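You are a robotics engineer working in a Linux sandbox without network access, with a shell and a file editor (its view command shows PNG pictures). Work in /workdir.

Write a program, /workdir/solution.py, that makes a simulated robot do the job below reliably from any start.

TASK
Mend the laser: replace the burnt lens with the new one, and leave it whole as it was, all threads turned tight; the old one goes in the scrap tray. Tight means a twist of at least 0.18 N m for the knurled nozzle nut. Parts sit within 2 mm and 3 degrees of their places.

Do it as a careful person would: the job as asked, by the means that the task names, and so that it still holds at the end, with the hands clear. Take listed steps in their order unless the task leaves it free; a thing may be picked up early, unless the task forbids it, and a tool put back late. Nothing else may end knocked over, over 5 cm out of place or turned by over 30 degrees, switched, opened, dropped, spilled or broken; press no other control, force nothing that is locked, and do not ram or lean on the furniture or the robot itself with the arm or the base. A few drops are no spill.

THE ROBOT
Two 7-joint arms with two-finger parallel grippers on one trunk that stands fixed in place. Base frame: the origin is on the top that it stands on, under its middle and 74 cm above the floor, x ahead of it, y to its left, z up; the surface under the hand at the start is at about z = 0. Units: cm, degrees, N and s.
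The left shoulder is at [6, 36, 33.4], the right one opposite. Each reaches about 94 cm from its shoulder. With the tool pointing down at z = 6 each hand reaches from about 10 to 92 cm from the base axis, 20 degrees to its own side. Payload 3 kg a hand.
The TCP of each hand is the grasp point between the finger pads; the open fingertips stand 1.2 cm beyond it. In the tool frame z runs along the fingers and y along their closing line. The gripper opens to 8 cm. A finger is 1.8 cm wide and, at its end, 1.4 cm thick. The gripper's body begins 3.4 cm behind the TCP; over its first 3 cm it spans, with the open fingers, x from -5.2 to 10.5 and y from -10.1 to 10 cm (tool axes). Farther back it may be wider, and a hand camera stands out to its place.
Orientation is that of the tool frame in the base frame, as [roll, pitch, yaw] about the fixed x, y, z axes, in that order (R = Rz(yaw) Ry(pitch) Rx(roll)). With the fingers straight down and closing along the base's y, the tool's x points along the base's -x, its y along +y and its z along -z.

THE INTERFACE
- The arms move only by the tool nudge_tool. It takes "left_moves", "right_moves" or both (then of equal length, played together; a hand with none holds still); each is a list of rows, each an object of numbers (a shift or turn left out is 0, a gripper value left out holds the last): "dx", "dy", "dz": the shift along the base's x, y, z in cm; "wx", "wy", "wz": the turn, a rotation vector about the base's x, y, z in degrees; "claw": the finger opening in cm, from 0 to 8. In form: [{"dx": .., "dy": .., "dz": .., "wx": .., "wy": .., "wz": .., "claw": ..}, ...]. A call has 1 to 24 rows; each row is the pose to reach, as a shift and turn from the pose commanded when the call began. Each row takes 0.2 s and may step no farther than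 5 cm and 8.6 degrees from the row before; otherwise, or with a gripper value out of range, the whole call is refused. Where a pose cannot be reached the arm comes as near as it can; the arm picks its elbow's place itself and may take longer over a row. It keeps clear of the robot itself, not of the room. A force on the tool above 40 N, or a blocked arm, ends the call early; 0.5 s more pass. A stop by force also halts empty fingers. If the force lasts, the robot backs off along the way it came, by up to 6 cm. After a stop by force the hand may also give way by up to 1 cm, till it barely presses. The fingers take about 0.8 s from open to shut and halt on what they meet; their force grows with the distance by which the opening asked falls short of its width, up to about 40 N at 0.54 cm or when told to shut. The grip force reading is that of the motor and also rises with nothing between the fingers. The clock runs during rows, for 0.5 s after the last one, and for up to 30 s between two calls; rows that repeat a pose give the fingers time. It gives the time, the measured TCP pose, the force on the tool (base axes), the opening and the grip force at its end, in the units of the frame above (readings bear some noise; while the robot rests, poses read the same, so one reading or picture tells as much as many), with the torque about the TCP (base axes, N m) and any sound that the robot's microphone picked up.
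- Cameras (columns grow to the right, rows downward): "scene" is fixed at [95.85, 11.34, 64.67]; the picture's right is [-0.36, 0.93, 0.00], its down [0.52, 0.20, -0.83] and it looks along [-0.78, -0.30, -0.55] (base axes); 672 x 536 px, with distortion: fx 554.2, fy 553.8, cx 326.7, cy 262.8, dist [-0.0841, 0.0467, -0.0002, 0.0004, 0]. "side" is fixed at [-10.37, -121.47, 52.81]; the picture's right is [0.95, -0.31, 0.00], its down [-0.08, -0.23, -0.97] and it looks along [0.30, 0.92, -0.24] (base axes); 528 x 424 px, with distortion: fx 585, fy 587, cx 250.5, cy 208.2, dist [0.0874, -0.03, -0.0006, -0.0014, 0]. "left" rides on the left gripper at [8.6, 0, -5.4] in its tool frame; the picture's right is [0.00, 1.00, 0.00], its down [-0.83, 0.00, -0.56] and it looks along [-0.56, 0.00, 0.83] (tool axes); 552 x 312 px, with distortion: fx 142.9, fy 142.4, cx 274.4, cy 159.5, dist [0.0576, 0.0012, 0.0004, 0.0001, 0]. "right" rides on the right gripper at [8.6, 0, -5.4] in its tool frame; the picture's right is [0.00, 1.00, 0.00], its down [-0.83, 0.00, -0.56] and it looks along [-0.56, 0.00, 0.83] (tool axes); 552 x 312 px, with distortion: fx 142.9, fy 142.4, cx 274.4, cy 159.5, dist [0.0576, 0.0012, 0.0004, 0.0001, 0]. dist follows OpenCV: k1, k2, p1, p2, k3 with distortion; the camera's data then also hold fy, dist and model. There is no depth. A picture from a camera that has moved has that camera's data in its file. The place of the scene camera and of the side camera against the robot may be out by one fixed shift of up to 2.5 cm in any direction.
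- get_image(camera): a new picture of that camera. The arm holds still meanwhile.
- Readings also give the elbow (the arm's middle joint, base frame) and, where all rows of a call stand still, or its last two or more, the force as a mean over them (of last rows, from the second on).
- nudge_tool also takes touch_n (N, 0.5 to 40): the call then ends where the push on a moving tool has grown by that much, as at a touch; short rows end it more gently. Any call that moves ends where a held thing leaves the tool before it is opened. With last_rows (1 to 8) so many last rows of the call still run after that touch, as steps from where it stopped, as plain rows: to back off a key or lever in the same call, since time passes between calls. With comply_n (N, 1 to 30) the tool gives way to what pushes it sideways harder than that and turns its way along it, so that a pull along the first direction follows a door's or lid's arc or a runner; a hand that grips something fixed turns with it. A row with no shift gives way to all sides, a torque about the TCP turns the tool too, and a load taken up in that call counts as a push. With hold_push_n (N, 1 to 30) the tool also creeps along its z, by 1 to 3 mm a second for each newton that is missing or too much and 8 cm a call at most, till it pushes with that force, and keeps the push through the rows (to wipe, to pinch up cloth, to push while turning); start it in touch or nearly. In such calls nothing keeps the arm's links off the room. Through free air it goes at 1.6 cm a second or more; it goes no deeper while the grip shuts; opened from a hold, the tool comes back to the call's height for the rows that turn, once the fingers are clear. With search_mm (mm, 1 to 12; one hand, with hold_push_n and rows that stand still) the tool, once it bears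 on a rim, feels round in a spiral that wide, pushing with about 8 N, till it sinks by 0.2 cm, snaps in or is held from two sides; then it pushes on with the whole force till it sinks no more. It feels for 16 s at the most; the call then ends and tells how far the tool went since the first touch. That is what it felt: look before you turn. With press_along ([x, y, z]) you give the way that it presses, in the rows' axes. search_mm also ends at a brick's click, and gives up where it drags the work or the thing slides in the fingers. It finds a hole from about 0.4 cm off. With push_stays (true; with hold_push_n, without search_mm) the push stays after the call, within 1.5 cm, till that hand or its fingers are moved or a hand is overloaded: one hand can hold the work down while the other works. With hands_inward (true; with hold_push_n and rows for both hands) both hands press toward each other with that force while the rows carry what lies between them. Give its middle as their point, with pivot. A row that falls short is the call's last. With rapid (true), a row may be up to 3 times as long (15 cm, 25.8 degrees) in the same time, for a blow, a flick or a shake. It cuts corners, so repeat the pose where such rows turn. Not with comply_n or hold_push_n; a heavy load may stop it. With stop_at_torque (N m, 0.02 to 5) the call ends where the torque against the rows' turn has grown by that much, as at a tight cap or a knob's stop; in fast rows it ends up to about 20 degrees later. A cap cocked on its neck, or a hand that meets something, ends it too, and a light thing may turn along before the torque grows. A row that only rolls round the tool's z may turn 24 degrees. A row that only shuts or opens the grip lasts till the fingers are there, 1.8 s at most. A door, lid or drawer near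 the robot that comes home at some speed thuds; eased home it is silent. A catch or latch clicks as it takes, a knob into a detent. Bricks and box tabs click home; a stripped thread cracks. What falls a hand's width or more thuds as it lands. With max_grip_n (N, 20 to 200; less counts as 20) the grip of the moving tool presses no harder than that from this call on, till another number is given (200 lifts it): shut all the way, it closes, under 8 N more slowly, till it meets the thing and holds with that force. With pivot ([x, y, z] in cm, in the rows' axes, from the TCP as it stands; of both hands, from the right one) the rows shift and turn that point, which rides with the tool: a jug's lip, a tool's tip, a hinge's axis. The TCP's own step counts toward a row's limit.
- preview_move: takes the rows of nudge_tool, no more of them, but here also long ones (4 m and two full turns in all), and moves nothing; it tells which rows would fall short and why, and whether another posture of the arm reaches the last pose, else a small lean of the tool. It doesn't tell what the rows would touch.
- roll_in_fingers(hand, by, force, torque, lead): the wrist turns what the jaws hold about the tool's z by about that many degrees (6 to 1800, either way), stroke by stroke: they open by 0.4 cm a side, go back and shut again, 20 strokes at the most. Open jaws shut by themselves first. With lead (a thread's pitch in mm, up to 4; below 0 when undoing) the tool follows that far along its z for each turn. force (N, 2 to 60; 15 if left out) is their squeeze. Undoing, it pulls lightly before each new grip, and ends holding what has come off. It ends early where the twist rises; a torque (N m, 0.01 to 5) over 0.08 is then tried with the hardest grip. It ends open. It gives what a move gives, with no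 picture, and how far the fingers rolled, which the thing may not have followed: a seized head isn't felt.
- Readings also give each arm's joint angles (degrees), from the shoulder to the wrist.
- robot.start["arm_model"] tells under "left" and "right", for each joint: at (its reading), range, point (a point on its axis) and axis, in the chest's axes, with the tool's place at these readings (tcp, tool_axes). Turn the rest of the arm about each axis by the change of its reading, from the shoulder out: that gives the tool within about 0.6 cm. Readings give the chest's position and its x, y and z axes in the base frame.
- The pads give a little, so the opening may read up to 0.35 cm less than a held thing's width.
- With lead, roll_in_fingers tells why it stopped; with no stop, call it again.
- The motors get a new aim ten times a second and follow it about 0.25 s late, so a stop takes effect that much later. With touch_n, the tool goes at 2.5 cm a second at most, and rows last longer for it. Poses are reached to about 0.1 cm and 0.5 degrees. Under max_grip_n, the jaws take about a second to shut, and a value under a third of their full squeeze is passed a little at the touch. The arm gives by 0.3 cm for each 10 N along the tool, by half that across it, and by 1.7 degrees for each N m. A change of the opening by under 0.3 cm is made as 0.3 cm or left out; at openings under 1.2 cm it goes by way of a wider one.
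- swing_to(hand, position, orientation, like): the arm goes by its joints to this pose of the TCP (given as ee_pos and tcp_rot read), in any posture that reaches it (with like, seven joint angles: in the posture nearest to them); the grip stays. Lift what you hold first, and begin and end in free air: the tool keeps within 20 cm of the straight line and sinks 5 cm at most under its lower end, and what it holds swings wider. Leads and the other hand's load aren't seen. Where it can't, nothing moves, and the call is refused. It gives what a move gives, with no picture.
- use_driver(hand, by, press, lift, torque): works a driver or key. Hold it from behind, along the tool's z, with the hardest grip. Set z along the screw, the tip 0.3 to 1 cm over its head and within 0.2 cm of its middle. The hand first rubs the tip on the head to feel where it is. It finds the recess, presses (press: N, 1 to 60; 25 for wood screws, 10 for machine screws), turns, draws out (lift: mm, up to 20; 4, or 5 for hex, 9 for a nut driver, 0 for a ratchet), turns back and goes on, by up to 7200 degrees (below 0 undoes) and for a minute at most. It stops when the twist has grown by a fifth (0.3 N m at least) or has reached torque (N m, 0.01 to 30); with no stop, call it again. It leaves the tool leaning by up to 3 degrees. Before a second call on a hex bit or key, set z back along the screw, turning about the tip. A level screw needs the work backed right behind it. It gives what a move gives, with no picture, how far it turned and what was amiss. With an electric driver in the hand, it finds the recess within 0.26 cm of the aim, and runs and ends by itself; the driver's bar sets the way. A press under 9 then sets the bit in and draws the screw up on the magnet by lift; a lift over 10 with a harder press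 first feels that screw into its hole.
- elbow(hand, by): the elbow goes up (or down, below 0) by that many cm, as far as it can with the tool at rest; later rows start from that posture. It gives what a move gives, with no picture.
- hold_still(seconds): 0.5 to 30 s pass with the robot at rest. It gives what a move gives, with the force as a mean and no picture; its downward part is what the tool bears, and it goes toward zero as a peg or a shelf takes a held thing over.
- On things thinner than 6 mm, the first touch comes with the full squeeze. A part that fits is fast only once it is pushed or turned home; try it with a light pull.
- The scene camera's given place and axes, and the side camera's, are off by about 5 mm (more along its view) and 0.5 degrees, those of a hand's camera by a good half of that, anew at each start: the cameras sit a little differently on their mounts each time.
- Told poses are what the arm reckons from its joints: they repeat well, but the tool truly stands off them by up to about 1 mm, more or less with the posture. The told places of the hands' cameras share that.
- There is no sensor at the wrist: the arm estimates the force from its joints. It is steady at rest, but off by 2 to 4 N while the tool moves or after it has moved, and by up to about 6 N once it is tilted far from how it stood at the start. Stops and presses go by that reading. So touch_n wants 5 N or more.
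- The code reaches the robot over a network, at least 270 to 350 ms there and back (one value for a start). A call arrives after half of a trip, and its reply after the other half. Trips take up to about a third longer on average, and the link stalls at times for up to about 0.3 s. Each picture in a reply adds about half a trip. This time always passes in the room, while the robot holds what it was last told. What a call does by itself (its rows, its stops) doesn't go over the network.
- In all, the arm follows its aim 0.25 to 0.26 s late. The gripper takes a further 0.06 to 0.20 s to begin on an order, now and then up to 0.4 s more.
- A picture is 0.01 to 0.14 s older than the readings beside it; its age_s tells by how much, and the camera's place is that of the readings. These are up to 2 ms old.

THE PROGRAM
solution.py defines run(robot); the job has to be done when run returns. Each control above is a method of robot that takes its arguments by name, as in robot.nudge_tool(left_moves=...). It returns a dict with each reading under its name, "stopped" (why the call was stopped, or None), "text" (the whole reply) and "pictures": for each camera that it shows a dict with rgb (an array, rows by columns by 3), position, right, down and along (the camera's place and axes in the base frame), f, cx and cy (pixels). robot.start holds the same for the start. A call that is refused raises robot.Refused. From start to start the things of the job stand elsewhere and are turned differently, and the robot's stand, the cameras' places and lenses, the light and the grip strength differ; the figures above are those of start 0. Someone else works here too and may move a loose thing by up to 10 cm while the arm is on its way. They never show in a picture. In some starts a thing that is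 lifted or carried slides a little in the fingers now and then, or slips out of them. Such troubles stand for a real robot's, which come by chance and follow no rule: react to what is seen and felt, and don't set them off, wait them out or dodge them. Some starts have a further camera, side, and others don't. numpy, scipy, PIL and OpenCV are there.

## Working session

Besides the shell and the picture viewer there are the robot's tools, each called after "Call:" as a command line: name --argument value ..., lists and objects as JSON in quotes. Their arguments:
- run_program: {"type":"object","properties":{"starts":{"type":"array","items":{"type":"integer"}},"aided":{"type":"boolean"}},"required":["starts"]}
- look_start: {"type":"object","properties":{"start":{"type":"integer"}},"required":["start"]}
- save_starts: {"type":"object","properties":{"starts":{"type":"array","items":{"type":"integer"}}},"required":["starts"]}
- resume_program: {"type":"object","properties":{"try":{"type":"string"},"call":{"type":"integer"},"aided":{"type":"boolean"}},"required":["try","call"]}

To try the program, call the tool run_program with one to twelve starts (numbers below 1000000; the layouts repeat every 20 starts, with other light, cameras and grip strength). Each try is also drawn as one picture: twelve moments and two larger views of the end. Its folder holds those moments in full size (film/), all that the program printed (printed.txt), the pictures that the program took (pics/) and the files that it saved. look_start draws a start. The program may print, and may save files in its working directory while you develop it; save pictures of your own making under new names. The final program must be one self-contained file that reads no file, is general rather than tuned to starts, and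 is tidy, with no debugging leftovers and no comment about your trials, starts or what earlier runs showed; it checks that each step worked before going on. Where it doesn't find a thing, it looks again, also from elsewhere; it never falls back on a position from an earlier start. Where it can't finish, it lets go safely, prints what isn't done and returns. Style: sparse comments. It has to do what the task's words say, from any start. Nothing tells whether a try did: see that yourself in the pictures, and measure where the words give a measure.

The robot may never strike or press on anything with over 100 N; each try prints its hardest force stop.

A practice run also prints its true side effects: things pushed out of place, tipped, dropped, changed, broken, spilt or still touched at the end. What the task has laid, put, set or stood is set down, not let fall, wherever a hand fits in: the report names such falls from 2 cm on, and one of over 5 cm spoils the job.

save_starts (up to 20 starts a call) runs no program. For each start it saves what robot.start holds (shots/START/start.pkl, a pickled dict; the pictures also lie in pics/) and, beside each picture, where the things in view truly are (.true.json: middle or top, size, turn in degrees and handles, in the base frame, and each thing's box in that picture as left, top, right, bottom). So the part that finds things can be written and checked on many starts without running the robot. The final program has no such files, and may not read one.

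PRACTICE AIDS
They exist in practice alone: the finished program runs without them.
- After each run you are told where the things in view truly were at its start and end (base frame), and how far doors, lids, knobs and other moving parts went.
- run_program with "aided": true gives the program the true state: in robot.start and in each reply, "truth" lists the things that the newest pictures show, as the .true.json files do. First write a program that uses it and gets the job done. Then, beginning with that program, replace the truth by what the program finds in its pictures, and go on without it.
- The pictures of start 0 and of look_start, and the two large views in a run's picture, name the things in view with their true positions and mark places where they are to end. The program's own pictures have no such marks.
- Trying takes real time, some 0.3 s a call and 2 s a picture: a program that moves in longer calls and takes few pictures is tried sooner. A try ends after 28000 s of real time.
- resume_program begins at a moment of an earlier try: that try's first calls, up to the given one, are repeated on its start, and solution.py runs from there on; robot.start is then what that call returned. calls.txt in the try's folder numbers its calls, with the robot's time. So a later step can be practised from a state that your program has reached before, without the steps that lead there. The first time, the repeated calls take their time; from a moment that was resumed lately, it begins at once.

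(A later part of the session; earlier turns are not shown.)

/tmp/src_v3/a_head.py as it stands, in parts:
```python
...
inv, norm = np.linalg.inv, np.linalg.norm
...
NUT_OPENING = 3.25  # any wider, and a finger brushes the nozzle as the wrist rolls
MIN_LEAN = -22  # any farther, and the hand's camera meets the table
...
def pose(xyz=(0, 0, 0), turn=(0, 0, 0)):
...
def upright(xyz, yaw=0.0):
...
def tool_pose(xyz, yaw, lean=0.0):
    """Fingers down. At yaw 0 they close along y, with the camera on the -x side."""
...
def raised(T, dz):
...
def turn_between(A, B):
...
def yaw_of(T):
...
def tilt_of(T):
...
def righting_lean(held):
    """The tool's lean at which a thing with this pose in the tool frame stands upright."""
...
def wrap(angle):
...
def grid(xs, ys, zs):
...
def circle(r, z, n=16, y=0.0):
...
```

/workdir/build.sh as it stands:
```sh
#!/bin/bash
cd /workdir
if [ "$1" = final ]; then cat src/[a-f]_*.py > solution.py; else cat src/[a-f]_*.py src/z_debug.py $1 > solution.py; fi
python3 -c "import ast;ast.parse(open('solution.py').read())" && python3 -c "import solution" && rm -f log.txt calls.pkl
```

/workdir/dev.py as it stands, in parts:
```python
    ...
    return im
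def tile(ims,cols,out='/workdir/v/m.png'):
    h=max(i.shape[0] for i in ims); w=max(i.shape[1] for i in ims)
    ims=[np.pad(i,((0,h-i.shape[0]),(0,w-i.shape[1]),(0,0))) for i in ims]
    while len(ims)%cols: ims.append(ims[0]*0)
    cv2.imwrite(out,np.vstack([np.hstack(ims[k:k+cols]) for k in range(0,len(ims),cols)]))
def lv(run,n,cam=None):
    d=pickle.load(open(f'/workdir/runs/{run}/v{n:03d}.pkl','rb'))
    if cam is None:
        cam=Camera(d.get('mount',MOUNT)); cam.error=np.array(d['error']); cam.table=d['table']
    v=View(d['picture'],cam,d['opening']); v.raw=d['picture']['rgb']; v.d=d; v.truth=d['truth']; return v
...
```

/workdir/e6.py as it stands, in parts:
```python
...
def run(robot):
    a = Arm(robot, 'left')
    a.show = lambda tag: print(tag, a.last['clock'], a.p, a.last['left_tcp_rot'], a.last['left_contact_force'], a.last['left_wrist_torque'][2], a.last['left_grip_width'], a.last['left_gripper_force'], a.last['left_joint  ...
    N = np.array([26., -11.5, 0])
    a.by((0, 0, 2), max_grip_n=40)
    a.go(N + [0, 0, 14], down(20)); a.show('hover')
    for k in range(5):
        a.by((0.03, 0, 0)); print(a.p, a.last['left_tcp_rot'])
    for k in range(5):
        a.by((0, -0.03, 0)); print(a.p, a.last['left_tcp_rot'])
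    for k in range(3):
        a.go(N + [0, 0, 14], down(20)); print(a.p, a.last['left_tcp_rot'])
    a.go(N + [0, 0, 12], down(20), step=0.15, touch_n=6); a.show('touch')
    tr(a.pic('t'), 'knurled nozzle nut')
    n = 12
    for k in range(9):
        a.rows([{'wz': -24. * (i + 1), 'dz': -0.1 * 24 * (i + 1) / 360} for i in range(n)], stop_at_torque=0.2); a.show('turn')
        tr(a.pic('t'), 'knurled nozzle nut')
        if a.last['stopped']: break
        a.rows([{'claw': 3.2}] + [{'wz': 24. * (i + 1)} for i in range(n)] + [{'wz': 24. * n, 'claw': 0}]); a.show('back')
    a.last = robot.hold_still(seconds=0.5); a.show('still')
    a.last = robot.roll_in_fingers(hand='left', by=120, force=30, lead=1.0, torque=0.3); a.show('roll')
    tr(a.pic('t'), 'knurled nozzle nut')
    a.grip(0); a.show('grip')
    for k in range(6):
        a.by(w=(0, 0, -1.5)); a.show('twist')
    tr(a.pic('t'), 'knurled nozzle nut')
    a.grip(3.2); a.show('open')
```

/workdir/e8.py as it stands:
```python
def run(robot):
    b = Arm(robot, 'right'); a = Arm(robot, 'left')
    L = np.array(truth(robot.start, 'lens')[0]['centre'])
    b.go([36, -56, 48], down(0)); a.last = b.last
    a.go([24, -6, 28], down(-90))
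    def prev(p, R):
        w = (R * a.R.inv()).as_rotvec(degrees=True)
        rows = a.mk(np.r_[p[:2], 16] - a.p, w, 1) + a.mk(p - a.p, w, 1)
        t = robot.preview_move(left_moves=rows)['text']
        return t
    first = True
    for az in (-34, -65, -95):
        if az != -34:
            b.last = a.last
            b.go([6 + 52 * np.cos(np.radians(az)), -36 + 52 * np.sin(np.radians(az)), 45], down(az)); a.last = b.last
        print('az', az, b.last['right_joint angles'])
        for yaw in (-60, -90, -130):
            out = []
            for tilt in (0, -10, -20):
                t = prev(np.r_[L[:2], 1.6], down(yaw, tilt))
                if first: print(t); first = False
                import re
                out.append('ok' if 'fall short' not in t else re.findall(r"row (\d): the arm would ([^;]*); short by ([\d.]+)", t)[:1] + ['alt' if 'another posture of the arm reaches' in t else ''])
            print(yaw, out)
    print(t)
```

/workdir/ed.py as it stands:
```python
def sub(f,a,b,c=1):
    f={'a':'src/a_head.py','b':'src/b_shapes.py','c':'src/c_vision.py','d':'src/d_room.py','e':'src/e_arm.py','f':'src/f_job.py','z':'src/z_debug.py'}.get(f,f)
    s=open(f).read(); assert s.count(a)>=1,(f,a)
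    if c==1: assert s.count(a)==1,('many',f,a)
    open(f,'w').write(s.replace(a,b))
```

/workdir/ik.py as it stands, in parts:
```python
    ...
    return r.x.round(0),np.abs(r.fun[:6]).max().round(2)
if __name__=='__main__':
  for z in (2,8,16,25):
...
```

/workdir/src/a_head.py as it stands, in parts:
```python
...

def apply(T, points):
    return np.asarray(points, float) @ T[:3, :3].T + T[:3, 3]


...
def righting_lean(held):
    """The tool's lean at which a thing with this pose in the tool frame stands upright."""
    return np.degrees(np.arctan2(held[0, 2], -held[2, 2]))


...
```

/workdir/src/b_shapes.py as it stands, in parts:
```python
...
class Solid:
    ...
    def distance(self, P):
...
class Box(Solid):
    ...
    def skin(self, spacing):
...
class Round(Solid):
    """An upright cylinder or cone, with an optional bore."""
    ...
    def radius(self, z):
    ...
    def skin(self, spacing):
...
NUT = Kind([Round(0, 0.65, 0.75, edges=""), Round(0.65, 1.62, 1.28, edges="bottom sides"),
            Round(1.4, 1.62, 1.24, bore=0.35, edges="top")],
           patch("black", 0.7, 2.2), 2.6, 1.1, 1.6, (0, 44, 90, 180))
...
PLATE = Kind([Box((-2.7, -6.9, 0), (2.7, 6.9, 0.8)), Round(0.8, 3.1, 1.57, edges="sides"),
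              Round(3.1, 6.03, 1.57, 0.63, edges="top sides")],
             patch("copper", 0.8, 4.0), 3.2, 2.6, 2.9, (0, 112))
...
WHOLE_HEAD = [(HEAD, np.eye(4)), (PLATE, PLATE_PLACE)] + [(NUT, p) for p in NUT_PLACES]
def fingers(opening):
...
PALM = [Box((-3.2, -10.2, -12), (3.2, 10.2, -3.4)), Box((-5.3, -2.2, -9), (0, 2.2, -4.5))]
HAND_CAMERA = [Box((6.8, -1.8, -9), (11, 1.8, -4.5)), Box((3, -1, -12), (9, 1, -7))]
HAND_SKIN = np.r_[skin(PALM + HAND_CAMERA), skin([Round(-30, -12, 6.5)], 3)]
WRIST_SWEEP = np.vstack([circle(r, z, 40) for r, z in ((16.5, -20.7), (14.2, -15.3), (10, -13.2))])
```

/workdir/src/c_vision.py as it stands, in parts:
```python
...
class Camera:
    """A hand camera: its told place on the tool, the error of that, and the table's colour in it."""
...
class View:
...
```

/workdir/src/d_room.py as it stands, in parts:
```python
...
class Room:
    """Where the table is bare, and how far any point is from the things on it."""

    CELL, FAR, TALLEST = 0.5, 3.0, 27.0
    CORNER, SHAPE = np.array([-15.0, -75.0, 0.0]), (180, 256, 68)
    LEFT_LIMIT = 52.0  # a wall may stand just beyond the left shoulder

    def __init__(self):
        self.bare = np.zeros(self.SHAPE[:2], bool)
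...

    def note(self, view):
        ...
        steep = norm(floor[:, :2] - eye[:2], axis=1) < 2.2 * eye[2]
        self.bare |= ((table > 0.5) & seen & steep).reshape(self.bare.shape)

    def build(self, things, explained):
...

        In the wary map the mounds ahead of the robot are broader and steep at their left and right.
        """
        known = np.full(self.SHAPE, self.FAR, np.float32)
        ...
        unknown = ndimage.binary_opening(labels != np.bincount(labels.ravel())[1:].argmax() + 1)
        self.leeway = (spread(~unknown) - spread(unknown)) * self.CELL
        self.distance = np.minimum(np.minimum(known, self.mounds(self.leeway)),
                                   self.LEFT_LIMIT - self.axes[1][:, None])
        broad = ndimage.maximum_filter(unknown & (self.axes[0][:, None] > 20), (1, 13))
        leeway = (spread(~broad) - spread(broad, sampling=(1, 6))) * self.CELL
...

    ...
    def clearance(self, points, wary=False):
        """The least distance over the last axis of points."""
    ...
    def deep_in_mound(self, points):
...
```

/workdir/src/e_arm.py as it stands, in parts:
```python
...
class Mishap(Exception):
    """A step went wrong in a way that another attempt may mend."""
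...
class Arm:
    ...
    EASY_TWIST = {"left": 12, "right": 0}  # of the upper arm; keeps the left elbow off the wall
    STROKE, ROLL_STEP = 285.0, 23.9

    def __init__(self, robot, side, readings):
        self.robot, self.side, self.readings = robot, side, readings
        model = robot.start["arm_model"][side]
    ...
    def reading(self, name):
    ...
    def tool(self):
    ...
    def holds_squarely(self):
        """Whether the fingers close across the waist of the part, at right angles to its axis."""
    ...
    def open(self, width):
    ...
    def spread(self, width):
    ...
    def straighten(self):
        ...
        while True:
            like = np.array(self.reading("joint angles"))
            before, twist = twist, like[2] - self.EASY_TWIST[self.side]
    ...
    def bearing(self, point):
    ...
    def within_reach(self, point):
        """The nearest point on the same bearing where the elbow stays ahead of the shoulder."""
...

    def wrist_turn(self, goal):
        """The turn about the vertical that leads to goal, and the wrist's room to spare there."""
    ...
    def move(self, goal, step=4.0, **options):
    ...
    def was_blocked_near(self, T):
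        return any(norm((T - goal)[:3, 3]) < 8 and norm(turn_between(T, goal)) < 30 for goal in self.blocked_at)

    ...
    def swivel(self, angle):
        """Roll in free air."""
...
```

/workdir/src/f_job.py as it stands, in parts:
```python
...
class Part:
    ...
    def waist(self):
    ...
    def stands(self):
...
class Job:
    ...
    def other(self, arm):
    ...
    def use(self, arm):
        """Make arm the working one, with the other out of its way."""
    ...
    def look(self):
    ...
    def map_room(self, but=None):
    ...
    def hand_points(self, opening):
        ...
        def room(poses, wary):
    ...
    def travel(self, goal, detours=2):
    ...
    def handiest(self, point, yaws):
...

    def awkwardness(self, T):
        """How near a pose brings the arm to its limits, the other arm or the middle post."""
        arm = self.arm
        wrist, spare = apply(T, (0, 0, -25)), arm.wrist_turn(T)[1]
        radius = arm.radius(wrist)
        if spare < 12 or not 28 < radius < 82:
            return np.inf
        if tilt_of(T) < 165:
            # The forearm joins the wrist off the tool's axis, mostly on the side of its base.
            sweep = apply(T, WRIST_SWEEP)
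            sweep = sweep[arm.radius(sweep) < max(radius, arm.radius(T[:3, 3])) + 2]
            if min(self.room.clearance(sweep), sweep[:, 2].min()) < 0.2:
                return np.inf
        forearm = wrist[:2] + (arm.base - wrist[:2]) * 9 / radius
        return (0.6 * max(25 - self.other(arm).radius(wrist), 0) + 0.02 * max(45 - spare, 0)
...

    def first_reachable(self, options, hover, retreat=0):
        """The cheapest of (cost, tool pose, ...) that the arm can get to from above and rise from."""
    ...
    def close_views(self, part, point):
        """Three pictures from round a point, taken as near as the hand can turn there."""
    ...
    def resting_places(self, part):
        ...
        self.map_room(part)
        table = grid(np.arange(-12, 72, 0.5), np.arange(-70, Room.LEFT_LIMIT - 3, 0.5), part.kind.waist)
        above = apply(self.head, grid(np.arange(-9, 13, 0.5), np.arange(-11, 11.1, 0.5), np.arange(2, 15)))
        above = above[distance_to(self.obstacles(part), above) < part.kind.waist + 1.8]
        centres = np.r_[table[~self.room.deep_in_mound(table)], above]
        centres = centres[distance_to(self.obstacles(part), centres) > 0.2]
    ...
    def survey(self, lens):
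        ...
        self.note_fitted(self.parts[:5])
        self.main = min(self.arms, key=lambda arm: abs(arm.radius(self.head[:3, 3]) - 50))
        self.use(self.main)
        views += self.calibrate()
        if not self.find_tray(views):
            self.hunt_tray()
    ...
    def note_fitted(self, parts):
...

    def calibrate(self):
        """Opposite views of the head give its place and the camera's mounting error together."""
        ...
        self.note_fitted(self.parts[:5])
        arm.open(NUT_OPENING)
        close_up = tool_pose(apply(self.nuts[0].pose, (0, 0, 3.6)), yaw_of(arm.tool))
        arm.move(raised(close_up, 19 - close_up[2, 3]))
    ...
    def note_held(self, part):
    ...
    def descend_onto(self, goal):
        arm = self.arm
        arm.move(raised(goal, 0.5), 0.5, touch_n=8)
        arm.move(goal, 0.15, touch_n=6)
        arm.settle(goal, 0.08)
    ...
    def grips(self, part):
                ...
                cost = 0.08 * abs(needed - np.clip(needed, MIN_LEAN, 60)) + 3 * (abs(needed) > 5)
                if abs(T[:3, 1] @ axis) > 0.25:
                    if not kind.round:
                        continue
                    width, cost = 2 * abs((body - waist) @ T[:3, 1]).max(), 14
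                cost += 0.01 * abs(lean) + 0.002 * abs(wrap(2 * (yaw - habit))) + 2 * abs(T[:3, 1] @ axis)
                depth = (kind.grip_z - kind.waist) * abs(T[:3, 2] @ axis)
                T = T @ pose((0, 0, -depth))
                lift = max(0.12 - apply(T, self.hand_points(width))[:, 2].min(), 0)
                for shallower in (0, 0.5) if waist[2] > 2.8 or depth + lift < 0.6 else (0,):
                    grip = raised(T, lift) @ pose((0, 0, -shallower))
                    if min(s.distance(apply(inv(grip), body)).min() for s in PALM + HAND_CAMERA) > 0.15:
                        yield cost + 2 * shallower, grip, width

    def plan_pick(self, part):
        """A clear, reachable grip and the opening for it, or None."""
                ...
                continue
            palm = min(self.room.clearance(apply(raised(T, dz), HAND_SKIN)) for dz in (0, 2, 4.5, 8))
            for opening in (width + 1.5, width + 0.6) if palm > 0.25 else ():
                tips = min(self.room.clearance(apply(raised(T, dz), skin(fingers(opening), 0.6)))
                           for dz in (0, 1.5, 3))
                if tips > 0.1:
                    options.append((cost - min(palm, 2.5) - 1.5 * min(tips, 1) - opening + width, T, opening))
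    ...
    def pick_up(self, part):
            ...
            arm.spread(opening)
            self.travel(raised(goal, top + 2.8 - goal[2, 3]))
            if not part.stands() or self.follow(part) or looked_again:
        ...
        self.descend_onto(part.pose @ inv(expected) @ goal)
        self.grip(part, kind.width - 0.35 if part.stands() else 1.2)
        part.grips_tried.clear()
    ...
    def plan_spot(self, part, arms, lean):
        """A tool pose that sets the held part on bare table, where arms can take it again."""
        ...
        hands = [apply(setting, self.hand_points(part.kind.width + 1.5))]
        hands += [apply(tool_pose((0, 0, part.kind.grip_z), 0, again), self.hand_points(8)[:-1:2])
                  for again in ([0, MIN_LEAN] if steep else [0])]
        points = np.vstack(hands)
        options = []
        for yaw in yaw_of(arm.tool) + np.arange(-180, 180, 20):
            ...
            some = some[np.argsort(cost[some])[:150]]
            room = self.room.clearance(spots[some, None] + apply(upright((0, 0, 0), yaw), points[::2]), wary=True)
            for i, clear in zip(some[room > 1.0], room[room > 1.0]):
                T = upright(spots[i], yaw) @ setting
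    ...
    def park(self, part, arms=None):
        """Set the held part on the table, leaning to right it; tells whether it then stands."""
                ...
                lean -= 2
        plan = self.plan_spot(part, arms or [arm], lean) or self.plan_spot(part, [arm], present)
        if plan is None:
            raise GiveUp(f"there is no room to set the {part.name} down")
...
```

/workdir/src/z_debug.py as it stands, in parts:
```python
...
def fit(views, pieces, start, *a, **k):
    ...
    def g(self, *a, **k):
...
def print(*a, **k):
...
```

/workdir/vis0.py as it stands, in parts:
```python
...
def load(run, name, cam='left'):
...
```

```bash
cd /workdir; cp -r src /tmp/src_v4; cat > /tmp/e1.py <<'E'
exec(open('/workdir/ed.py').read())
sub('a','''def apply(T, points):''','''def backed(T, dz):
    """A tool pose drawn back by dz in height, slanting the way that the tool leans."""
    return pose(dz * np.r_[-0.75 * T[:2, 2], 1]) @ T


def apply(T, points):''')
sub('b','''WRIST_SWEEP = np.vstack([circle(r, z, 40) for r, z in ((16.5, -20.7), (14.2, -15.3), (10, -13.2))])
''','''WRIST_SKIN = np.r_[skin([Round(-24, 6, 7.2)], 3), apply(pose(turn=(90, 0, 0)), skin([Round(-13, 13, 5.5)], 3))]
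''')
sub('d','''        In the wary map the mounds ahead of the robot are broader and steep at their left and right.
''','''        What stands broad before the robot may lean back, so the table behind it does not count as free.
        In the wary map the mounds ahead of the robot are broader and steep at their left and right.
''')
sub('d','''        self.leeway = (spread(~unknown)''','''        ahead = self.axes[0][:, None] > 20
        unknown |= np.maximum.accumulate(ndimage.binary_opening(unknown & ahead, np.ones((6, 56))))
        self.leeway = (spread(~unknown)''')
sub('d','''unknown & (self.axes[0][:, None] > 20), (1, 13))''','''unknown & ahead, (1, 13))''')
sub('e','''    STROKE, ROLL_STEP = 285.0, 23.9
''','''    STROKE, ROLL_STEP = 285.0, 23.9
    SHOULDER_Z, UPPER_ARM, FOREARM, ELBOW_KINK = 33.4, 32.7, 39.3, 0.21
    WRIST_BACK, WRIST_ASIDE = 20.7, 8.8
''')
sub('e','''    def wrist_turn(self, goal):''','''    def wrist_at(self, T):
        """The wrist's frame (z along the forearm, y along its hinge) and bend for the tool at T."""
        axis = T[:3, 2]
        centre = flange = T[:3, 3] - self.WRIST_BACK * axis
        for _ in range(3):
            out, rise = self.radius(centre), centre[2] - self.SHOULDER_Z
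            span = np.hypot(out, rise)
            sag = (span ** 2 + self.FOREARM ** 2 - self.UPPER_ARM ** 2) / (2 * span * self.FOREARM)
            pitch = np.arctan2(rise, out) - np.arccos(min(sag, 1)) - self.ELBOW_KINK
            frame = upright(centre, self.bearing(centre)) @ pose(turn=(0, 90 - np.degrees(pitch), 0))
            aside = np.cross(axis, frame[:3, 1])
            centre = flange - self.WRIST_ASIDE * aside / norm(aside)
        x, _, z = axis @ frame[:3, :3]
        return frame, np.degrees(np.arctan2(x, z))

    def wrist_turn(self, goal):''')
s=open('src/f_job.py').read()
a=s.index('    def awkwardness(self, T):'); b=s.index('    def first_reachable')
s=s[:a]+'''    def awkwardness(self, T):
        """How near a pose brings the arm to its limits, the other arm or the middle post."""
        arm = self.arm
        flange, spare = apply(T, (0, 0, -25)), arm.wrist_turn(T)[1]
        if spare < 12 or arm.radius(flange) > 82:
            return np.inf
        wrist, bend = arm.wrist_at(T)
        # Bent backward, the wrist flips over.
        if bend < -8 or (tilt_of(T) < 165 and self.room.clearance(apply(wrist, WRIST_SKIN)) < 0.2):
            return np.inf
        return (0.6 * max(25 - self.other(arm).radius(flange), 0) + 0.02 * max(45 - spare, 0)
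                + 0.4 * max(17 - min(norm(flange[:2]), norm(wrist[:2, 3])), 0) + 0.15 * max(4 - bend, 0))

'''+s[b:]
open('src/f_job.py','w').write(s)
sub('f','''        table = grid(np.arange(-12, 72, 0.5), np.arange(-70, Room.LEFT_LIMIT - 3, 0.5), part.kind.waist)
''','''        table = grid(np.arange(-8, 62, 0.5), np.arange(-70, Room.LEFT_LIMIT - 3, 0.5), part.kind.waist)
''')
sub('f','''np.r_[table[~self.room.deep_in_mound(table)], above]''','''np.r_[table[~self.room.deep_in_mound(table) & (norm(table, axis=1) > 7)], above]''')
sub('f','''        arm.move(raised(goal, 0.5), 0.5, touch_n=8)
        arm.move(goal, 0.15''','''        arm.move(backed(goal, 0.5), 0.5, touch_n=8)
        arm.move(goal, 0.15''')
sub('f','''lift = max(0.12 -''','''lift = max(0.2 -''')
sub('f','''                    if min(s.distance(apply(inv(grip), body)).min() for s in PALM + HAND_CAMERA) > 0.15:
                        yield cost + 2 * shallower, grip, width
''','''                    hand = PALM + HAND_CAMERA + ([] if kind.round else fingers(width + 0.6))
                    passing = np.vstack([apply(inv(backed(grip, dz)), body) for dz in range(6)])
                    if min(solid.distance(passing).min() for solid in hand) > 0.15:
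                        yield cost + 2 * shallower, grip, width
''')
sub('f','''            palm = min(self.room.clearance(apply(raised(T, dz), HAND_SKIN)) for dz in (0, 2, 4.5, 8))
            for opening in (width + 1.5, width + 0.6) if palm > 0.25 else ():
                tips = min(self.room.clearance(apply(raised(T, dz), skin(fingers(opening), 0.6)))
                           for dz in (0, 1.5, 3))
''','''            way = [backed(T, dz) for dz in (0, 1.5, 3, 5, 8)] + [raised(T, 3)]
            palm = min(self.room.clearance(apply(on_way, HAND_SKIN)) for on_way in way)
            for opening in (width + 1.5, width + 0.6) if palm > 0.25 else ():
                points = skin(fingers(opening), 0.6)
                tips = min(self.room.clearance(apply(on_way, points)) for on_way in way)
''')
sub('f','''self.travel(raised(goal, top + 2.8 - goal[2, 3]))''','''self.travel(backed(goal, top + 2.8 - goal[2, 3]))''')
sub('f','''        hands += [apply(tool_pose((0, 0, part.kind.grip_z), 0, again), self.hand_points(8)[:-1:2])
                  for again in ([0, MIN_LEAN] if steep else [0])]
        points = np.vstack(hands)
''','''        next_grips = [(0, 0), (0, MIN_LEAN * steep)] if arm.holds_squarely() else [(90, 0), (-90, 0)]
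        hands += [apply(tool_pose((0, 0, part.kind.grip_z), *again), self.hand_points(8)[::2])
                  for again in next_grips]
        points = np.vstack(hands)[::2]
''')
sub('f','''            room = self.room.clearance(spots[some, None] + apply(upright((0, 0, 0), yaw), points[::2]), wary=True)
''','''            room = self.room.clearance(spots[some, None] + apply(upright((0, 0, 0), yaw), points), wary=True)
''')
sub('f','''        plan = self.plan_spot(part, arms or [arm], lean) or self.plan_spot(part, [arm], present)
''','''        plan = (self.plan_spot(part, arms or [arm], lean) or self.plan_spot(part, [arm], min(lean, 44))
                or self.plan_spot(part, [arm], present))
''')
sub('e','''        return any(norm((T - goal)[:3, 3]) < 8 and norm(turn_between(T, goal)) < 30 for goal in self.blocked_at)''',
'''        return any(norm((T - at)[:3, 3]) < 8 and norm(turn_between(T, at)) < 30 for at in self.blocked_at)''')
# both cameras are calibrated on the whole head
sub('f','''        self.main = min(self.arms, key=lambda arm: abs(arm.radius(self.head[:3, 3]) - 50))
        self.use(self.main)
        views += self.calibrate()
''','''        self.main, helper = sorted(self.arms, key=lambda arm: abs(arm.radius(self.head[:3, 3]) - 50))
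        self.use(helper)
        self.calibrate(self.close_views(None, apply(self.head, (0, 0, 8))))
        self.use(self.main)
        views += self.measure_head()
''')
s=open('src/f_job.py').read()
a=s.index('    def calibrate(self):'); b=s.index('        arm.open(NUT_OPENING)\n        close_up')
s=s[:a]+'''    def calibrate(self, views):
        """Opposite views of the head give the camera's mounting error and the head's pose, or None."""
        if views:
            head, support = fit(views, WHOLE_HEAD, self.head, calibrate=True,
                                reaches=(10, 8, 6, 5, 4, 3, 3, 2, 1.5, 1.5))
            if support > 0.68:
                return head
        self.arm.camera.error = np.zeros(6)
        return None

    def measure_head(self):
        arm = self.arm
        self.map_room()
        middle = self.handiest(apply(self.head, (0, 0, 19)), yaw_of(self.head) + np.array([-90, 90]))
        self.travel(middle @ pose(turn=(0, 0, 89)))
        views = [self.look()]
        for _ in range(2):
            arm.swivel(89)
            views.append(self.look())
        head = self.calibrate(views)
        if head is None:
            raise Mishap("the laser head does not look as expected")
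        self.head = head
        self.note_fitted(self.parts[:5])
'''+s[b:]
open('src/f_job.py','w').write(s)
E
python3 /tmp/e1.py && ./build.sh && grep -n 'self.main, self.arm' src/f_job.py
```

```text
25:        self.main, self.arm = self.arms
```

```bash
cd /workdir; cat > /tmp/p1.py <<'E'
import sys,pickle,glob,time
src=''.join(open(f).read() for f in sorted(glob.glob('/workdir/src/[a-f]_*.py'))); exec(src)
np.set_printoptions(precision=1,suppress=True,linewidth=200)
class R:
    class Refused(Exception): pass
def put(arm,T):
    j=list(arm.reading('joint angles')); turn,_=arm.wrist_turn(T)
    j[6]+=arm.wrist_sign*(turn-wrap(arm.bearing(T[:3,3])-arm.bearing(arm.tool[:3,3])))
    arm.readings[arm.side+'_joint angles']=j; arm.readings[arm.side+'_ee_pos']=T[:3,3].copy(); arm.readings[arm.side+'_tcp_rot']=Rotation.from_matrix(T[:3,:3]).as_euler('xyz',degrees=True)
def reach(self,way):
    for T in way[-2:]:
        W,b=self.wrist_at(T); sp=np.hypot(self.radius(W[:3,3]),W[2,3]-33.4)
        if not 21<sp<70 or b<-30 or b>175: return False
    return True
Arm.can_follow=reach
def make(run):
    s=int(run.split('start')[1])%20; r=R(); r.start=pickle.load(open(f'/workdir/shots/{s}/start.pkl','rb')); job=Job(r)
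    cams={}
    for n in range(1,9):
        d=pickle.load(open(f'/workdir/runs/{run}/v{n:03d}.pkl','rb'))
        cam=Camera(d['mount']); cam.error=np.array(d['error']); cam.table=d['table']; job.room.note(View(d['picture'],cam,d['opening']))
    d=pickle.load(open(f'/workdir/runs/{run}/v012.pkl','rb')); job.head=d['head']
    for p,(T,f) in zip(job.parts,d['parts']): p.pose,p.fitted=T,f
    job.note_fitted(job.parts[:5])
    job.main=job.arm=min(job.arms,key=lambda arm: abs(arm.radius(job.head[:3,3])-50)); return job
def lay(kind,xy,tilt,yaw):
    T=upright((0,0,0),yaw)@pose(turn=(0,tilt,0))@pose((0,0,-kind.waist)); z=apply(T,skin(kind.solids,.5))[:,2].min()
    return pose((xy[0],xy[1],-z))@T
def settle(part):
    T=part.pose; t=tilt_of(T); k=part.kind; a=T[:3,2]; yaw=np.degrees(np.arctan2(a[1],a[0]))
    if t<(30 if k is NUT else 55): return upright(part.waist()*(1,1,0),yaw_of(T))
    return lay(k,part.waist(),112 if k is PLATE else 44 if t<60 else 90 if t<125 else 180,yaw)
def trial(job,part,verbose):
    hist=[]
    for it in range(6):
        if tilt_of(part.pose)<1 and it: return it,hist
        main=job.main; helper=job.other(main); plan=None
        for arm in (helper,main) if helper.radius(part.waist())<19 else (main,helper):
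            job.arm=arm; arm.part=None; put(arm,tool_pose(arm.within_reach(part.waist()+(0,0,12)),arm.bearing(part.waist())))
            plan=job.plan_pick(part)
            if plan: break
        if not plan: return 'nopick',hist+[(part.waist(),round(tilt_of(part.pose)))]
        T=plan[0]; put(arm,T); sq=abs(T[:3,1]@part.pose[:3,2])<=.25
        arm.readings[arm.side+'_grip_width']=part.kind.width-.1 if sq else 1.6; job.note_held(part); put(arm,raised(T,3))
        out={}
        def travel(g): put(arm,g)
        def set_down(p,g,o): out['T']=g; put(arm,g); p.pose=g@arm.held; out['t']=tilt_of(p.pose); p.pose=settle(p)
        job.travel=travel; job.set_down=set_down; job.follow=lambda p:True; job.examine=lambda *a:True
        w=part.waist(); t0=tilt_of(part.pose)
        try: job.park(part,job.arms if arm is helper else None)
        except GiveUp: return 'nospot',hist
        hist.append(f"{arm.side[0]}({w[0]:.0f},{w[1]:.0f}) t{t0:.0f} pick{righting_lean(inv(T)):.0f}{'' if sq else 'X'} set{righting_lean(inv(out['T'])):.0f}>{out['t']:.0f}")
    return 'loop',hist
if __name__=='__main__':
    rng=np.random.default_rng(int(sys.argv[1])); res=[]
    for run in sys.argv[3:]:
        job=make(run); out=[]
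        for i in range(int(sys.argv[2])):
            part=[job.nuts[0],job.nuts[0],job.ring,job.plate][i%4]; job.note_fitted(job.parts[:5])
            if part is job.ring: job.plate.pose=None
            tilt=rng.choice(part.kind.tilts[1:]); job.map_room(part)
            while True:
                a=rng.uniform(0,6.28); xy=job.head[:2,3]+rng.uniform(8,20)*np.array([np.cos(a),np.sin(a)])
                yaw=rng.uniform(0,360); T=lay(part.kind,xy,tilt,yaw); P=apply(T,skin(part.kind.solids))
                if job.room.clearance(P)>.3 and norm(xy)>9: break
            part.pose,part.fitted=T,False; saved=job.plate.pose
            if part is job.ring: job.plate.pose=upright((30,-60,0))
            r,h=trial(job,part,0); out.append(r); res.append(r)
            if isinstance(r,str) or r>3: print('  ',run,'head',job.head[:2,3],part.name,'yaw',round(yaw),r,h)
        print(run,out,flush=True)
E
(timeout 560 python3 /tmp/p1.py 1 8 024_start0 024_start2 024_start3 024_start4 024_start5 024_start11 > /tmp/o1 2>&1 &  timeout 560 python3 /tmp/p1.py 2 8 024_start12 024_start13 024_start15 024_start16 024_start17 024_start19 > /tmp/o2 2>&1; wait); cat /tmp/o1 /tmp/o2 | cut -c1-330
```

```text
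   024_start0 head [ 31.1 -10.9] pressure ring yaw 284 loop ['l(19,-14) t180 pick-0 set-22>158', 'l(18,-10) t180 pick-0 set-22>158', 'l(18,-10) t180 pick-0 set-22>158', 'l(18,-10) t180 pick-0 set-22>158', 'l(18,-10) t180 pick-0 set-22>158', 'l(18,-10) t180 pick-0 set-22>158']
   024_start0 head [ 31.1 -10.9] gas nozzle yaw 58 nopick [(array([ 20.1, -13.8,   1.9]), 112)]
   024_start0 head [ 31.1 -10.9] gas nozzle yaw 307 nopick [(array([45.6, -4.9,  1.9]), 112)]
024_start0 [3, 2, 'loop', 'nopick', 3, 1, 1, 'nopick']
   024_start2 head [25.9 -6. ] gas nozzle yaw 316 nopick [(array([ 37.1, -20.5,   1.9]), 112)]
   024_start2 head [25.9 -6. ] nozzle nut yaw 3 4 ['l(15,-4) t180 pick-0 set44>136', 'l(34,8) t180 pick-22 set44>114', 'l(34,14) t90 pick-0 set44>46', 'l(36,14) t44 pick12 set44>12']
024_start2 [1, 2, 2, 'nopick', 4, 3, 2, 2]
   024_start3 head [26. -6.] nozzle nut yaw 59 4 ['l(43,1) t180 pick-0 set44>136', 'l(34,8) t180 pick-22 set44>114', 'l(38,12) t90 pick-0 set58>32', 'l(46,30) t44 pick-0 set44>0']
   024_start3 head [26. -6.] gas nozzle yaw 228 nopick [(array([9.3, 1.7, 1.9]), 112)]
024_start3 [4, 3, 2, 'nopick', 1, 2, 1, 2]
Traceback (most recent call last):
  File "/tmp/p1.py", line 68, in <module>
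    r,h=trial(job,part,0); out.append(r); res.append(r)
        ~~~~~^^^^^^^^^^^^
  File "/tmp/p1.py", line 50, in trial
    try: job.park(part,job.arms if arm is helper else None)
         ~~~~~~~~^^^^^^^^^^^^^^^^^^^^^^^^^^^^^^^^^^^^^^^^^^
  File "<string>", line 1400, in park
  File "<string>", line 1363, in plan_spot
TypeError: 'NoneType' object is not subscriptable
   024_start12 head [ 30.9 -11.1] pressure ring yaw 202 loop ['l(28,5) t180 pick-0 set-22>158', 'l(34,4) t180 pick-0 set-22>158', 'l(34,4) t180 pick-0 set-22>158', 'l(34,4) t180 pick-0 set-22>158', 'l(34,4) t180 pick-0 set-22>158', 'l(34,4) t180 pick-0 set-22>158']
   024_start12 head [ 30.9 -11.1] nozzle nut yaw 318 nopick [(array([39.2, -4.8,  1.3]), 44)]
024_start12 [3, 1, 'loop', 1, 'nopick', 2, 2, 1]
   024_start13 head [26.   3.9] gas nozzle yaw 207 nopick [(array([41.7, -2.6,  1.9]), 112)]
   024_start13 head [26.   3.9] gas nozzle yaw 286 nopick [(array([41.1, -6.6,  1.9]), 112)]
024_start13 [2, 2, 3, 'nopick', 1, 2, 1, 'nopick']
024_start15 [1, 1, 2, 1, 2, 2, 1, 1]
   024_start16 head [ 30.9 -10.9] nozzle nut yaw 257 nopick [(array([ 40.3, -17. ,   1.3]), 44)]
   024_start16 head [ 30.9 -10.9] gas nozzle yaw 322 nopick [(array([21. , -6.9,  1.9]), 112)]
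024_start16 ['nopick', 1, 2, 2, 3, 3, 3, 'nopick']
   024_start17 head [25.9 -1.1] gas nozzle yaw 80 nopick [(array([ 35. , -14.2,   1.9]), 112)]
   024_start17 head [25.9 -1.1] nozzle nut yaw 281 nopick [(array([ 34.8, -10.5,   0.5]), 180)]
024_start17 [1, 2, 1, 'nopick', 3, 'nopick', 1, 1]
   024_start19 head [31.  -0.9] gas nozzle yaw 37 nopick ['r(19,-12) t112 pick25 set-22>65', (array([20. ,  2. ,  1.9]), 112)]
024_start19 [3, 1, 2, 'nopick', 3, 2, 1, 1]
```

```bash
cd /workdir; cat > /tmp/e2.py <<'E'
exec(open('/workdir/ed.py').read())
sub('a','''    return np.degrees(np.arctan2(held[0, 2], -held[2, 2]))''','''    return wrap(np.degrees(np.arctan2(held[0, 2], -held[2, 2])) - 60) + 60''')
E
python3 /tmp/e2.py; sed -i 's/job.note_fitted(job.parts\[:5\])$/job.note_fitted(job.parts[:5]); job.lens.pose=job.lens.pose if job.lens.pose is not None else upright((20,-60,0)); job.tray.pose=job.tray.pose if job.tray.pose is not None else job.head@pose((0,30,0))/' /tmp/p1.py; cat > /tmp/p2.py <<'E'
exec(open('/tmp/p1.py').read().split("if __name__")[0])
ims=[]
for run in sys.argv[1:]:
    job=make(run); job.map_room(); d=job.room.distance
    h=(d<0).sum(2)*.5; im=cv2.applyColorMap(np.uint8(np.clip(h*9,0,255)),cv2.COLORMAP_JET); im[h<=.5]=255
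    im=cv2.resize(im[::-1,::-1],None,fx=2,fy=2,interpolation=cv2.INTER_NEAREST); cv2.putText(im,run,(5,20),0,.6,(255,255,255),2); ims.append(im)
cv2.imwrite('/workdir/v/m.png',np.vstack([np.hstack(ims[k:k+3]) for k in range(0,len(ims),3)]))
E
python3 /tmp/p2.py 024_start0 024_start2 024_start12 024_start13 024_start17 024_start19
```

```text
(no output)
```

View /workdir/v/m.png

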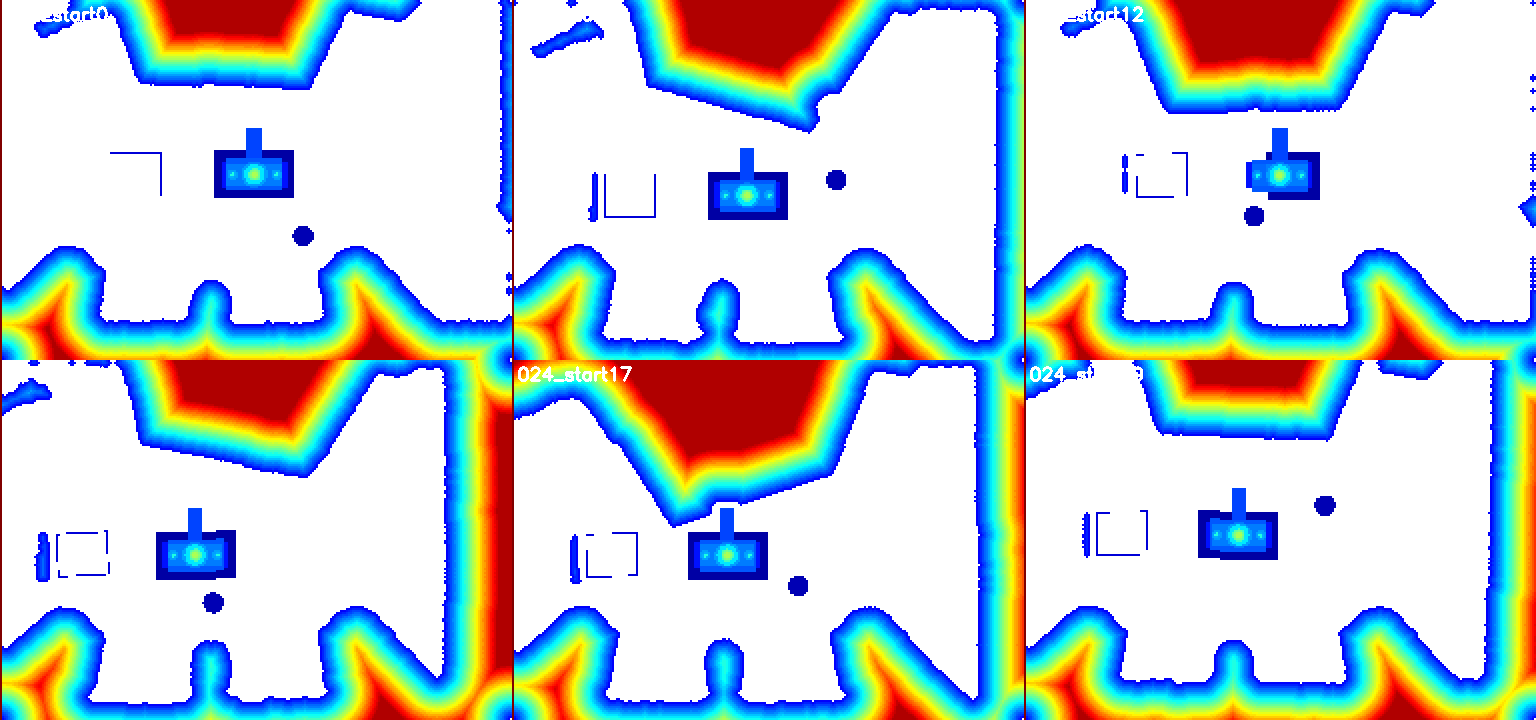

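```bash
cd /workdir; cat > /tmp/e3.py <<'E'
exec(open('/workdir/ed.py').read())
sub('d','''    LEFT_LIMIT = 52.0  # a wall may stand just beyond the left shoulder
''','''    LEFT_LIMIT = 52.0  # a wall may stand just beyond the left shoulder
    NEAR_SIDE = 45.0  # a camera farther out may see in under things that lean back
''')
sub('d','''        self.bare |= ((table > 0.5) & seen & steep).reshape(self.bare.shape)
''','''        if eye[0] < self.NEAR_SIDE:
            self.bare |= ((table > 0.5) & seen & steep).reshape(self.bare.shape)
''')
sub('d','''        What stands broad before the robot may lean back, so the table behind it does not count as free.
''','''        The table behind a broad thing does not count as free.
''')
sub('f','''                if abs(T[:3, 1] @ axis) > 0.25:
                    if not kind.round:
                        continue
                    width, cost = 2 * abs((body - waist) @ T[:3, 1]).max(), 14
                cost += 0.01 * abs(lean) + 0.002 * abs(wrap(2 * (yaw - habit))) + 2 * abs(T[:3, 1] @ axis)
                depth = (kind.grip_z - kind.waist) * abs(T[:3, 2] @ axis)
''','''                skew, depth = abs(T[:3, 1] @ axis), (kind.grip_z - kind.waist) * abs(T[:3, 2] @ axis)
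                if skew > 0.25 and kind.round:
                    width, cost = 2 * abs((body - waist) @ T[:3, 1]).max(), 14
                elif skew > 0.9:
                    # A plate that stands on edge is pinched by its upper edge.
                    T[:3, 3] = body[body[:, 2] > body[:, 2].max() - 0.4].mean(0)
                    width, cost, depth = 1.8, 14, 0.25
                elif skew > 0.25:
                    continue
                cost += 0.01 * abs(lean) + 0.002 * abs(wrap(2 * (yaw - habit))) + 2 * skew
''')
sub('f','''if part.stands() else 1.2)''','''if part.stands() else 0.5)''')
E
python3 /tmp/e3.py; (timeout 560 python3 /tmp/p1.py 1 12 024_start0 024_start2 024_start3 024_start4 024_start5 024_start11 > /tmp/o1 2>&1 &  timeout 560 python3 /tmp/p1.py 2 12 024_start12 024_start13 024_start15 024_start16 024_start17 024_start19 > /tmp/o2 2>&1; wait); cat /tmp/o1 /tmp/o2 | sed -e 's/array//; s/  */ /g; s/024_start//' | cut -c1-250
```

```text
 0 head [ 31.1 -10.9] gas nozzle yaw 307 loop ['l(46,-5) t112 pick12X set12>112', 'l(42,4) t112 pick0X set-0>112', 'l(42,4) t112 pick0X set-0>112', 'l(42,4) t112 pick0X set-0>112', 'l(42,4) t112 pick0X set-0>112', 'l(42,4) t112 pick0X set-0>112']
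 0 head [ 31.1 -10.9] gas nozzle yaw 316 loop ['l(42,-25) t112 pick0X set0>112', 'l(42,-22) t112 pick0X set0>112', 'l(42,-24) t112 pick0X set0>112', 'l(42,-24) t112 pick0X set0>112', 'l(42,-24) t112 pick0X set0>112', 'l(42,-24) t112 pick0X set0>112']
0 [3, 2, 3, 2, 3, 1, 1, 'loop', 1, 1, 1, 'loop']
 2 head [25.9 -6. ] nozzle nut yaw 3 4 ['l(15,-4) t180 pick0 set44>136', 'l(34,8) t180 pick-22 set44>114', 'l(34,14) t90 pick0 set44>46', 'l(36,14) t44 pick12 set44>12']
 2 head [25.9 -6. ] gas nozzle yaw 76 loop ['r(26,11) t112 pick25 set-22>65', 'l(38,14) t112 pick0X set0>112', 'l(40,14) t112 pick0X set0>112', 'l(40,14) t112 pick0X set0>112', 'l(40,14) t112 pick0X set0>112', 'l(40,14) t112 pick0X set0>112']
 2 head [25.9 -6. ] gas nozzle yaw 228 loop ['l(9,2) t112 pick40X set40>112', 'l(38,10) t112 pick0X set0>112', 'l(38,10) t112 pick0X set0>112', 'l(38,10) t112 pick0X set0>112', 'l(38,10) t112 pick0X set0>112', 'l(38,10) t112 pick0X set0>112']
2 [4, 3, 2, 'loop', 3, 3, 2, 'loop', 1, 2, 1, 2]
 3 head [26. -6.] gas nozzle yaw 283 loop ['l(35,4) t112 pick0X set-0>112', 'l(36,8) t112 pick0X set-0>112', 'l(38,10) t112 pick25 set-22>65', 'l(38,10) t112 pick25 set-22>65', 'l(38,10) t112 pick25 set-22>65', 'l(38,10) t112 pick25 set-22>65']
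 3 head [26. -6.] gas nozzle yaw 273 loop ['l(32,13) t112 pick25 set-22>65', 'l(36,8) t112 pick25 set-22>65', 'l(36,8) t112 pick25 set-22>65', 'l(36,8) t112 pick25 set-22>65', 'l(36,8) t112 pick25 set-22>65', 'l(36,8) t112 pick25 set-22>65']
 3 head [26. -6.] nozzle nut yaw 137 4 ['l(18,-16) t180 pick0 set44>136', 'l(30,-22) t180 pick-22 set60>98', 'l(38,24) t90 pick0 set58>32', 'l(46,30) t44 pick0 set44>0']
 3 head [26. -6.] gas nozzle yaw 94 loop ['l(19,13) t112 pick-12X set-12>112', 'l(38,12) t112 pick0X set-0>112', 'l(38,12) t112 pick0X set-0>112', 'l(38,12) t112 pick0X set-0>112', 'l(38,12) t112 pick0X set-0>112', 'l(38,12) t112 pick0X set-0>112']
3 [2, 2, 2, 'loop', 3, 3, 1, 'loop', 4, 1, 1, 'loop']
 4 head [ 20.9 -11.1] gas nozzle yaw 151 loop ['l(11,5) t112 pick0X set0>112', 'l(32,6) t112 pick0X set0>112', 'l(32,6) t112 pick0X set0>112', 'l(32,6) t112 pick0X set0>112', 'l(32,6) t112 pick0X set0>112', 'l(32,6) t112 pick0X set0>112']
4 [3, 3, 1, 2, 2, 1, 3, 'loop', 1, 3, 1, 2]
 5 head [26.1 -1.1] nozzle nut yaw 272 nopick [(([37.6, -5.1, 1.3]), 44)]
 5 head [26.1 -1.1] gas nozzle yaw 290 loop ['l(24,14) t112 pick40X set40>112', 'l(36,14) t112 pick0X set-0>112', 'l(38,14) t112 pick0X set0>112', 'l(38,14) t112 pick0X set0>112', 'l(38,14) t112 pick0X set0>112', 'l(38,14) t112 pick0X set0>112']
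 5 head [26.1 -1.1] gas nozzle yaw 179 loop ['l(15,10) t112 pick12X set12>112', 'l(36,16) t112 pick0X set0>112', 'l(36,16) t112 pick0X set0>112', 'l(36,16) t112 pick0X set0>112', 'l(36,16) t112 pick0X set0>112', 'l(36,16) t112 pick0X set0>112']
5 [2, 'nopick', 1, 2, 1, 3, 1, 'loop', 1, 1, 3, 'loop']
 11 head [31.1 -6.1] nozzle nut yaw 19 nopick [(([48.6, -1.9, 1.3]), 44)]
 11 head [31.1 -6.1] gas nozzle yaw 353 loop ['l(48,-12) t112 pick25X set25>112', 'l(44,-20) t112 pick25 set-22>65', 'l(44,-20) t112 pick25 set-22>65', 'l(44,-20) t112 pick25 set-22>65', 'l(44,-20) t112 pick25 set-22>65', 'l(44,-20) t112 pick25 set-2
 11 head [31.1 -6.1] gas nozzle yaw 111 loop ['l(17,2) t112 pick0X set0>112', 'l(16,2) t112 pick0X set0>112', 'l(16,2) t112 pick0X set0>112', 'l(16,2) t112 pick0X set0>112', 'l(16,2) t112 pick0X set0>112', 'l(16,2) t112 pick0X set0>112']
11 ['nopick', 1, 2, 'loop', 1, 1, 2, 'loop', 3, 3, 1, 2]
 12 head [ 30.9 -11.1] nozzle nut yaw 318 nopick [(([39.2, -4.8, 1.3]), 44)]
 12 head [ 30.9 -11.1] gas nozzle yaw 103 loop ['l(26,3) t112 pick-22X set-22>112', 'l(24,6) t112 pick40X set40>112', 'l(22,6) t112 pick0X set0>112', 'l(24,6) t112 pick0X set0>112', 'l(24,6) t112 pick0X set0>112', 'l(24,6) t112 pick0X set0>112']
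12 [3, 1, 2, 1, 'nopick', 2, 2, 1, 2, 2, 1, 'loop']
 13 head [26. 3.9] gas nozzle yaw 87 loop ['r(19,-14) t112 pick25 set-22>65', 'r(32,-12) t112 pick0X set0>112', 'r(34,-14) t112 pick0X set0>112', 'r(34,-14) t112 pick0X set0>112', 'r(34,-14) t112 pick0X set0>112', 'r(34,-14) t112 pick0X set0>112']
13 [2, 3, 1, 2, 1, 3, 2, 1, 3, 2, 1, 'loop']
 15 head [30.9 -6. ] nozzle nut yaw 24 nopick [(([38.8, 0.7, 1.3]), 44)]
15 [3, 1, 2, 1, 'nopick', 3, 2, 2, 1, 3, 2, 1]
16 [3, 1, 3, 2, 1, 2, 1, 1, 3, 3, 2, 1]
 17 head [25.9 -1.1] nozzle nut yaw 348 4 ['l(29,16) t180 pick0 set44>136', 'l(28,-18) t180 pick-22 set44>114', 'l(28,-20) t90 pick-12 set44>34', 'l(28,-20) t44 pick0 set44>0']
 17 head [25.9 -1.1] gas nozzle yaw 16 loop ['l(17,13) t112 pick12X set12>112', 'l(42,36) t112 pick0X set0>112', 'l(42,36) t112 pick0X set0>112', 'l(42,36) t112 pick0X set0>112', 'l(42,36) t112 pick0X set0>112', 'l(42,36) t112 pick0X set0>112']
 17 head [25.9 -1.1] nozzle nut yaw 187 nopick [(([37.3, -7.2, 1.3]), 44)]
17 [4, 2, 1, 1, 3, 2, 2, 'loop', 'nopick', 3, 1, 2]
 19 head [31. -0.9] gas nozzle yaw 273 nopick ['l(45,-8) t112 pick0X set0>112', 'l(46,-12) t112 pick0X set0>112', 'l(46,-10) t112 pick25 set-22>65', (([ 50. , -10. , 1.9]), 112)]
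19 [2, 2, 2, 2, 1, 2, 1, 'nopick', 1, 1, 2, 3]
```

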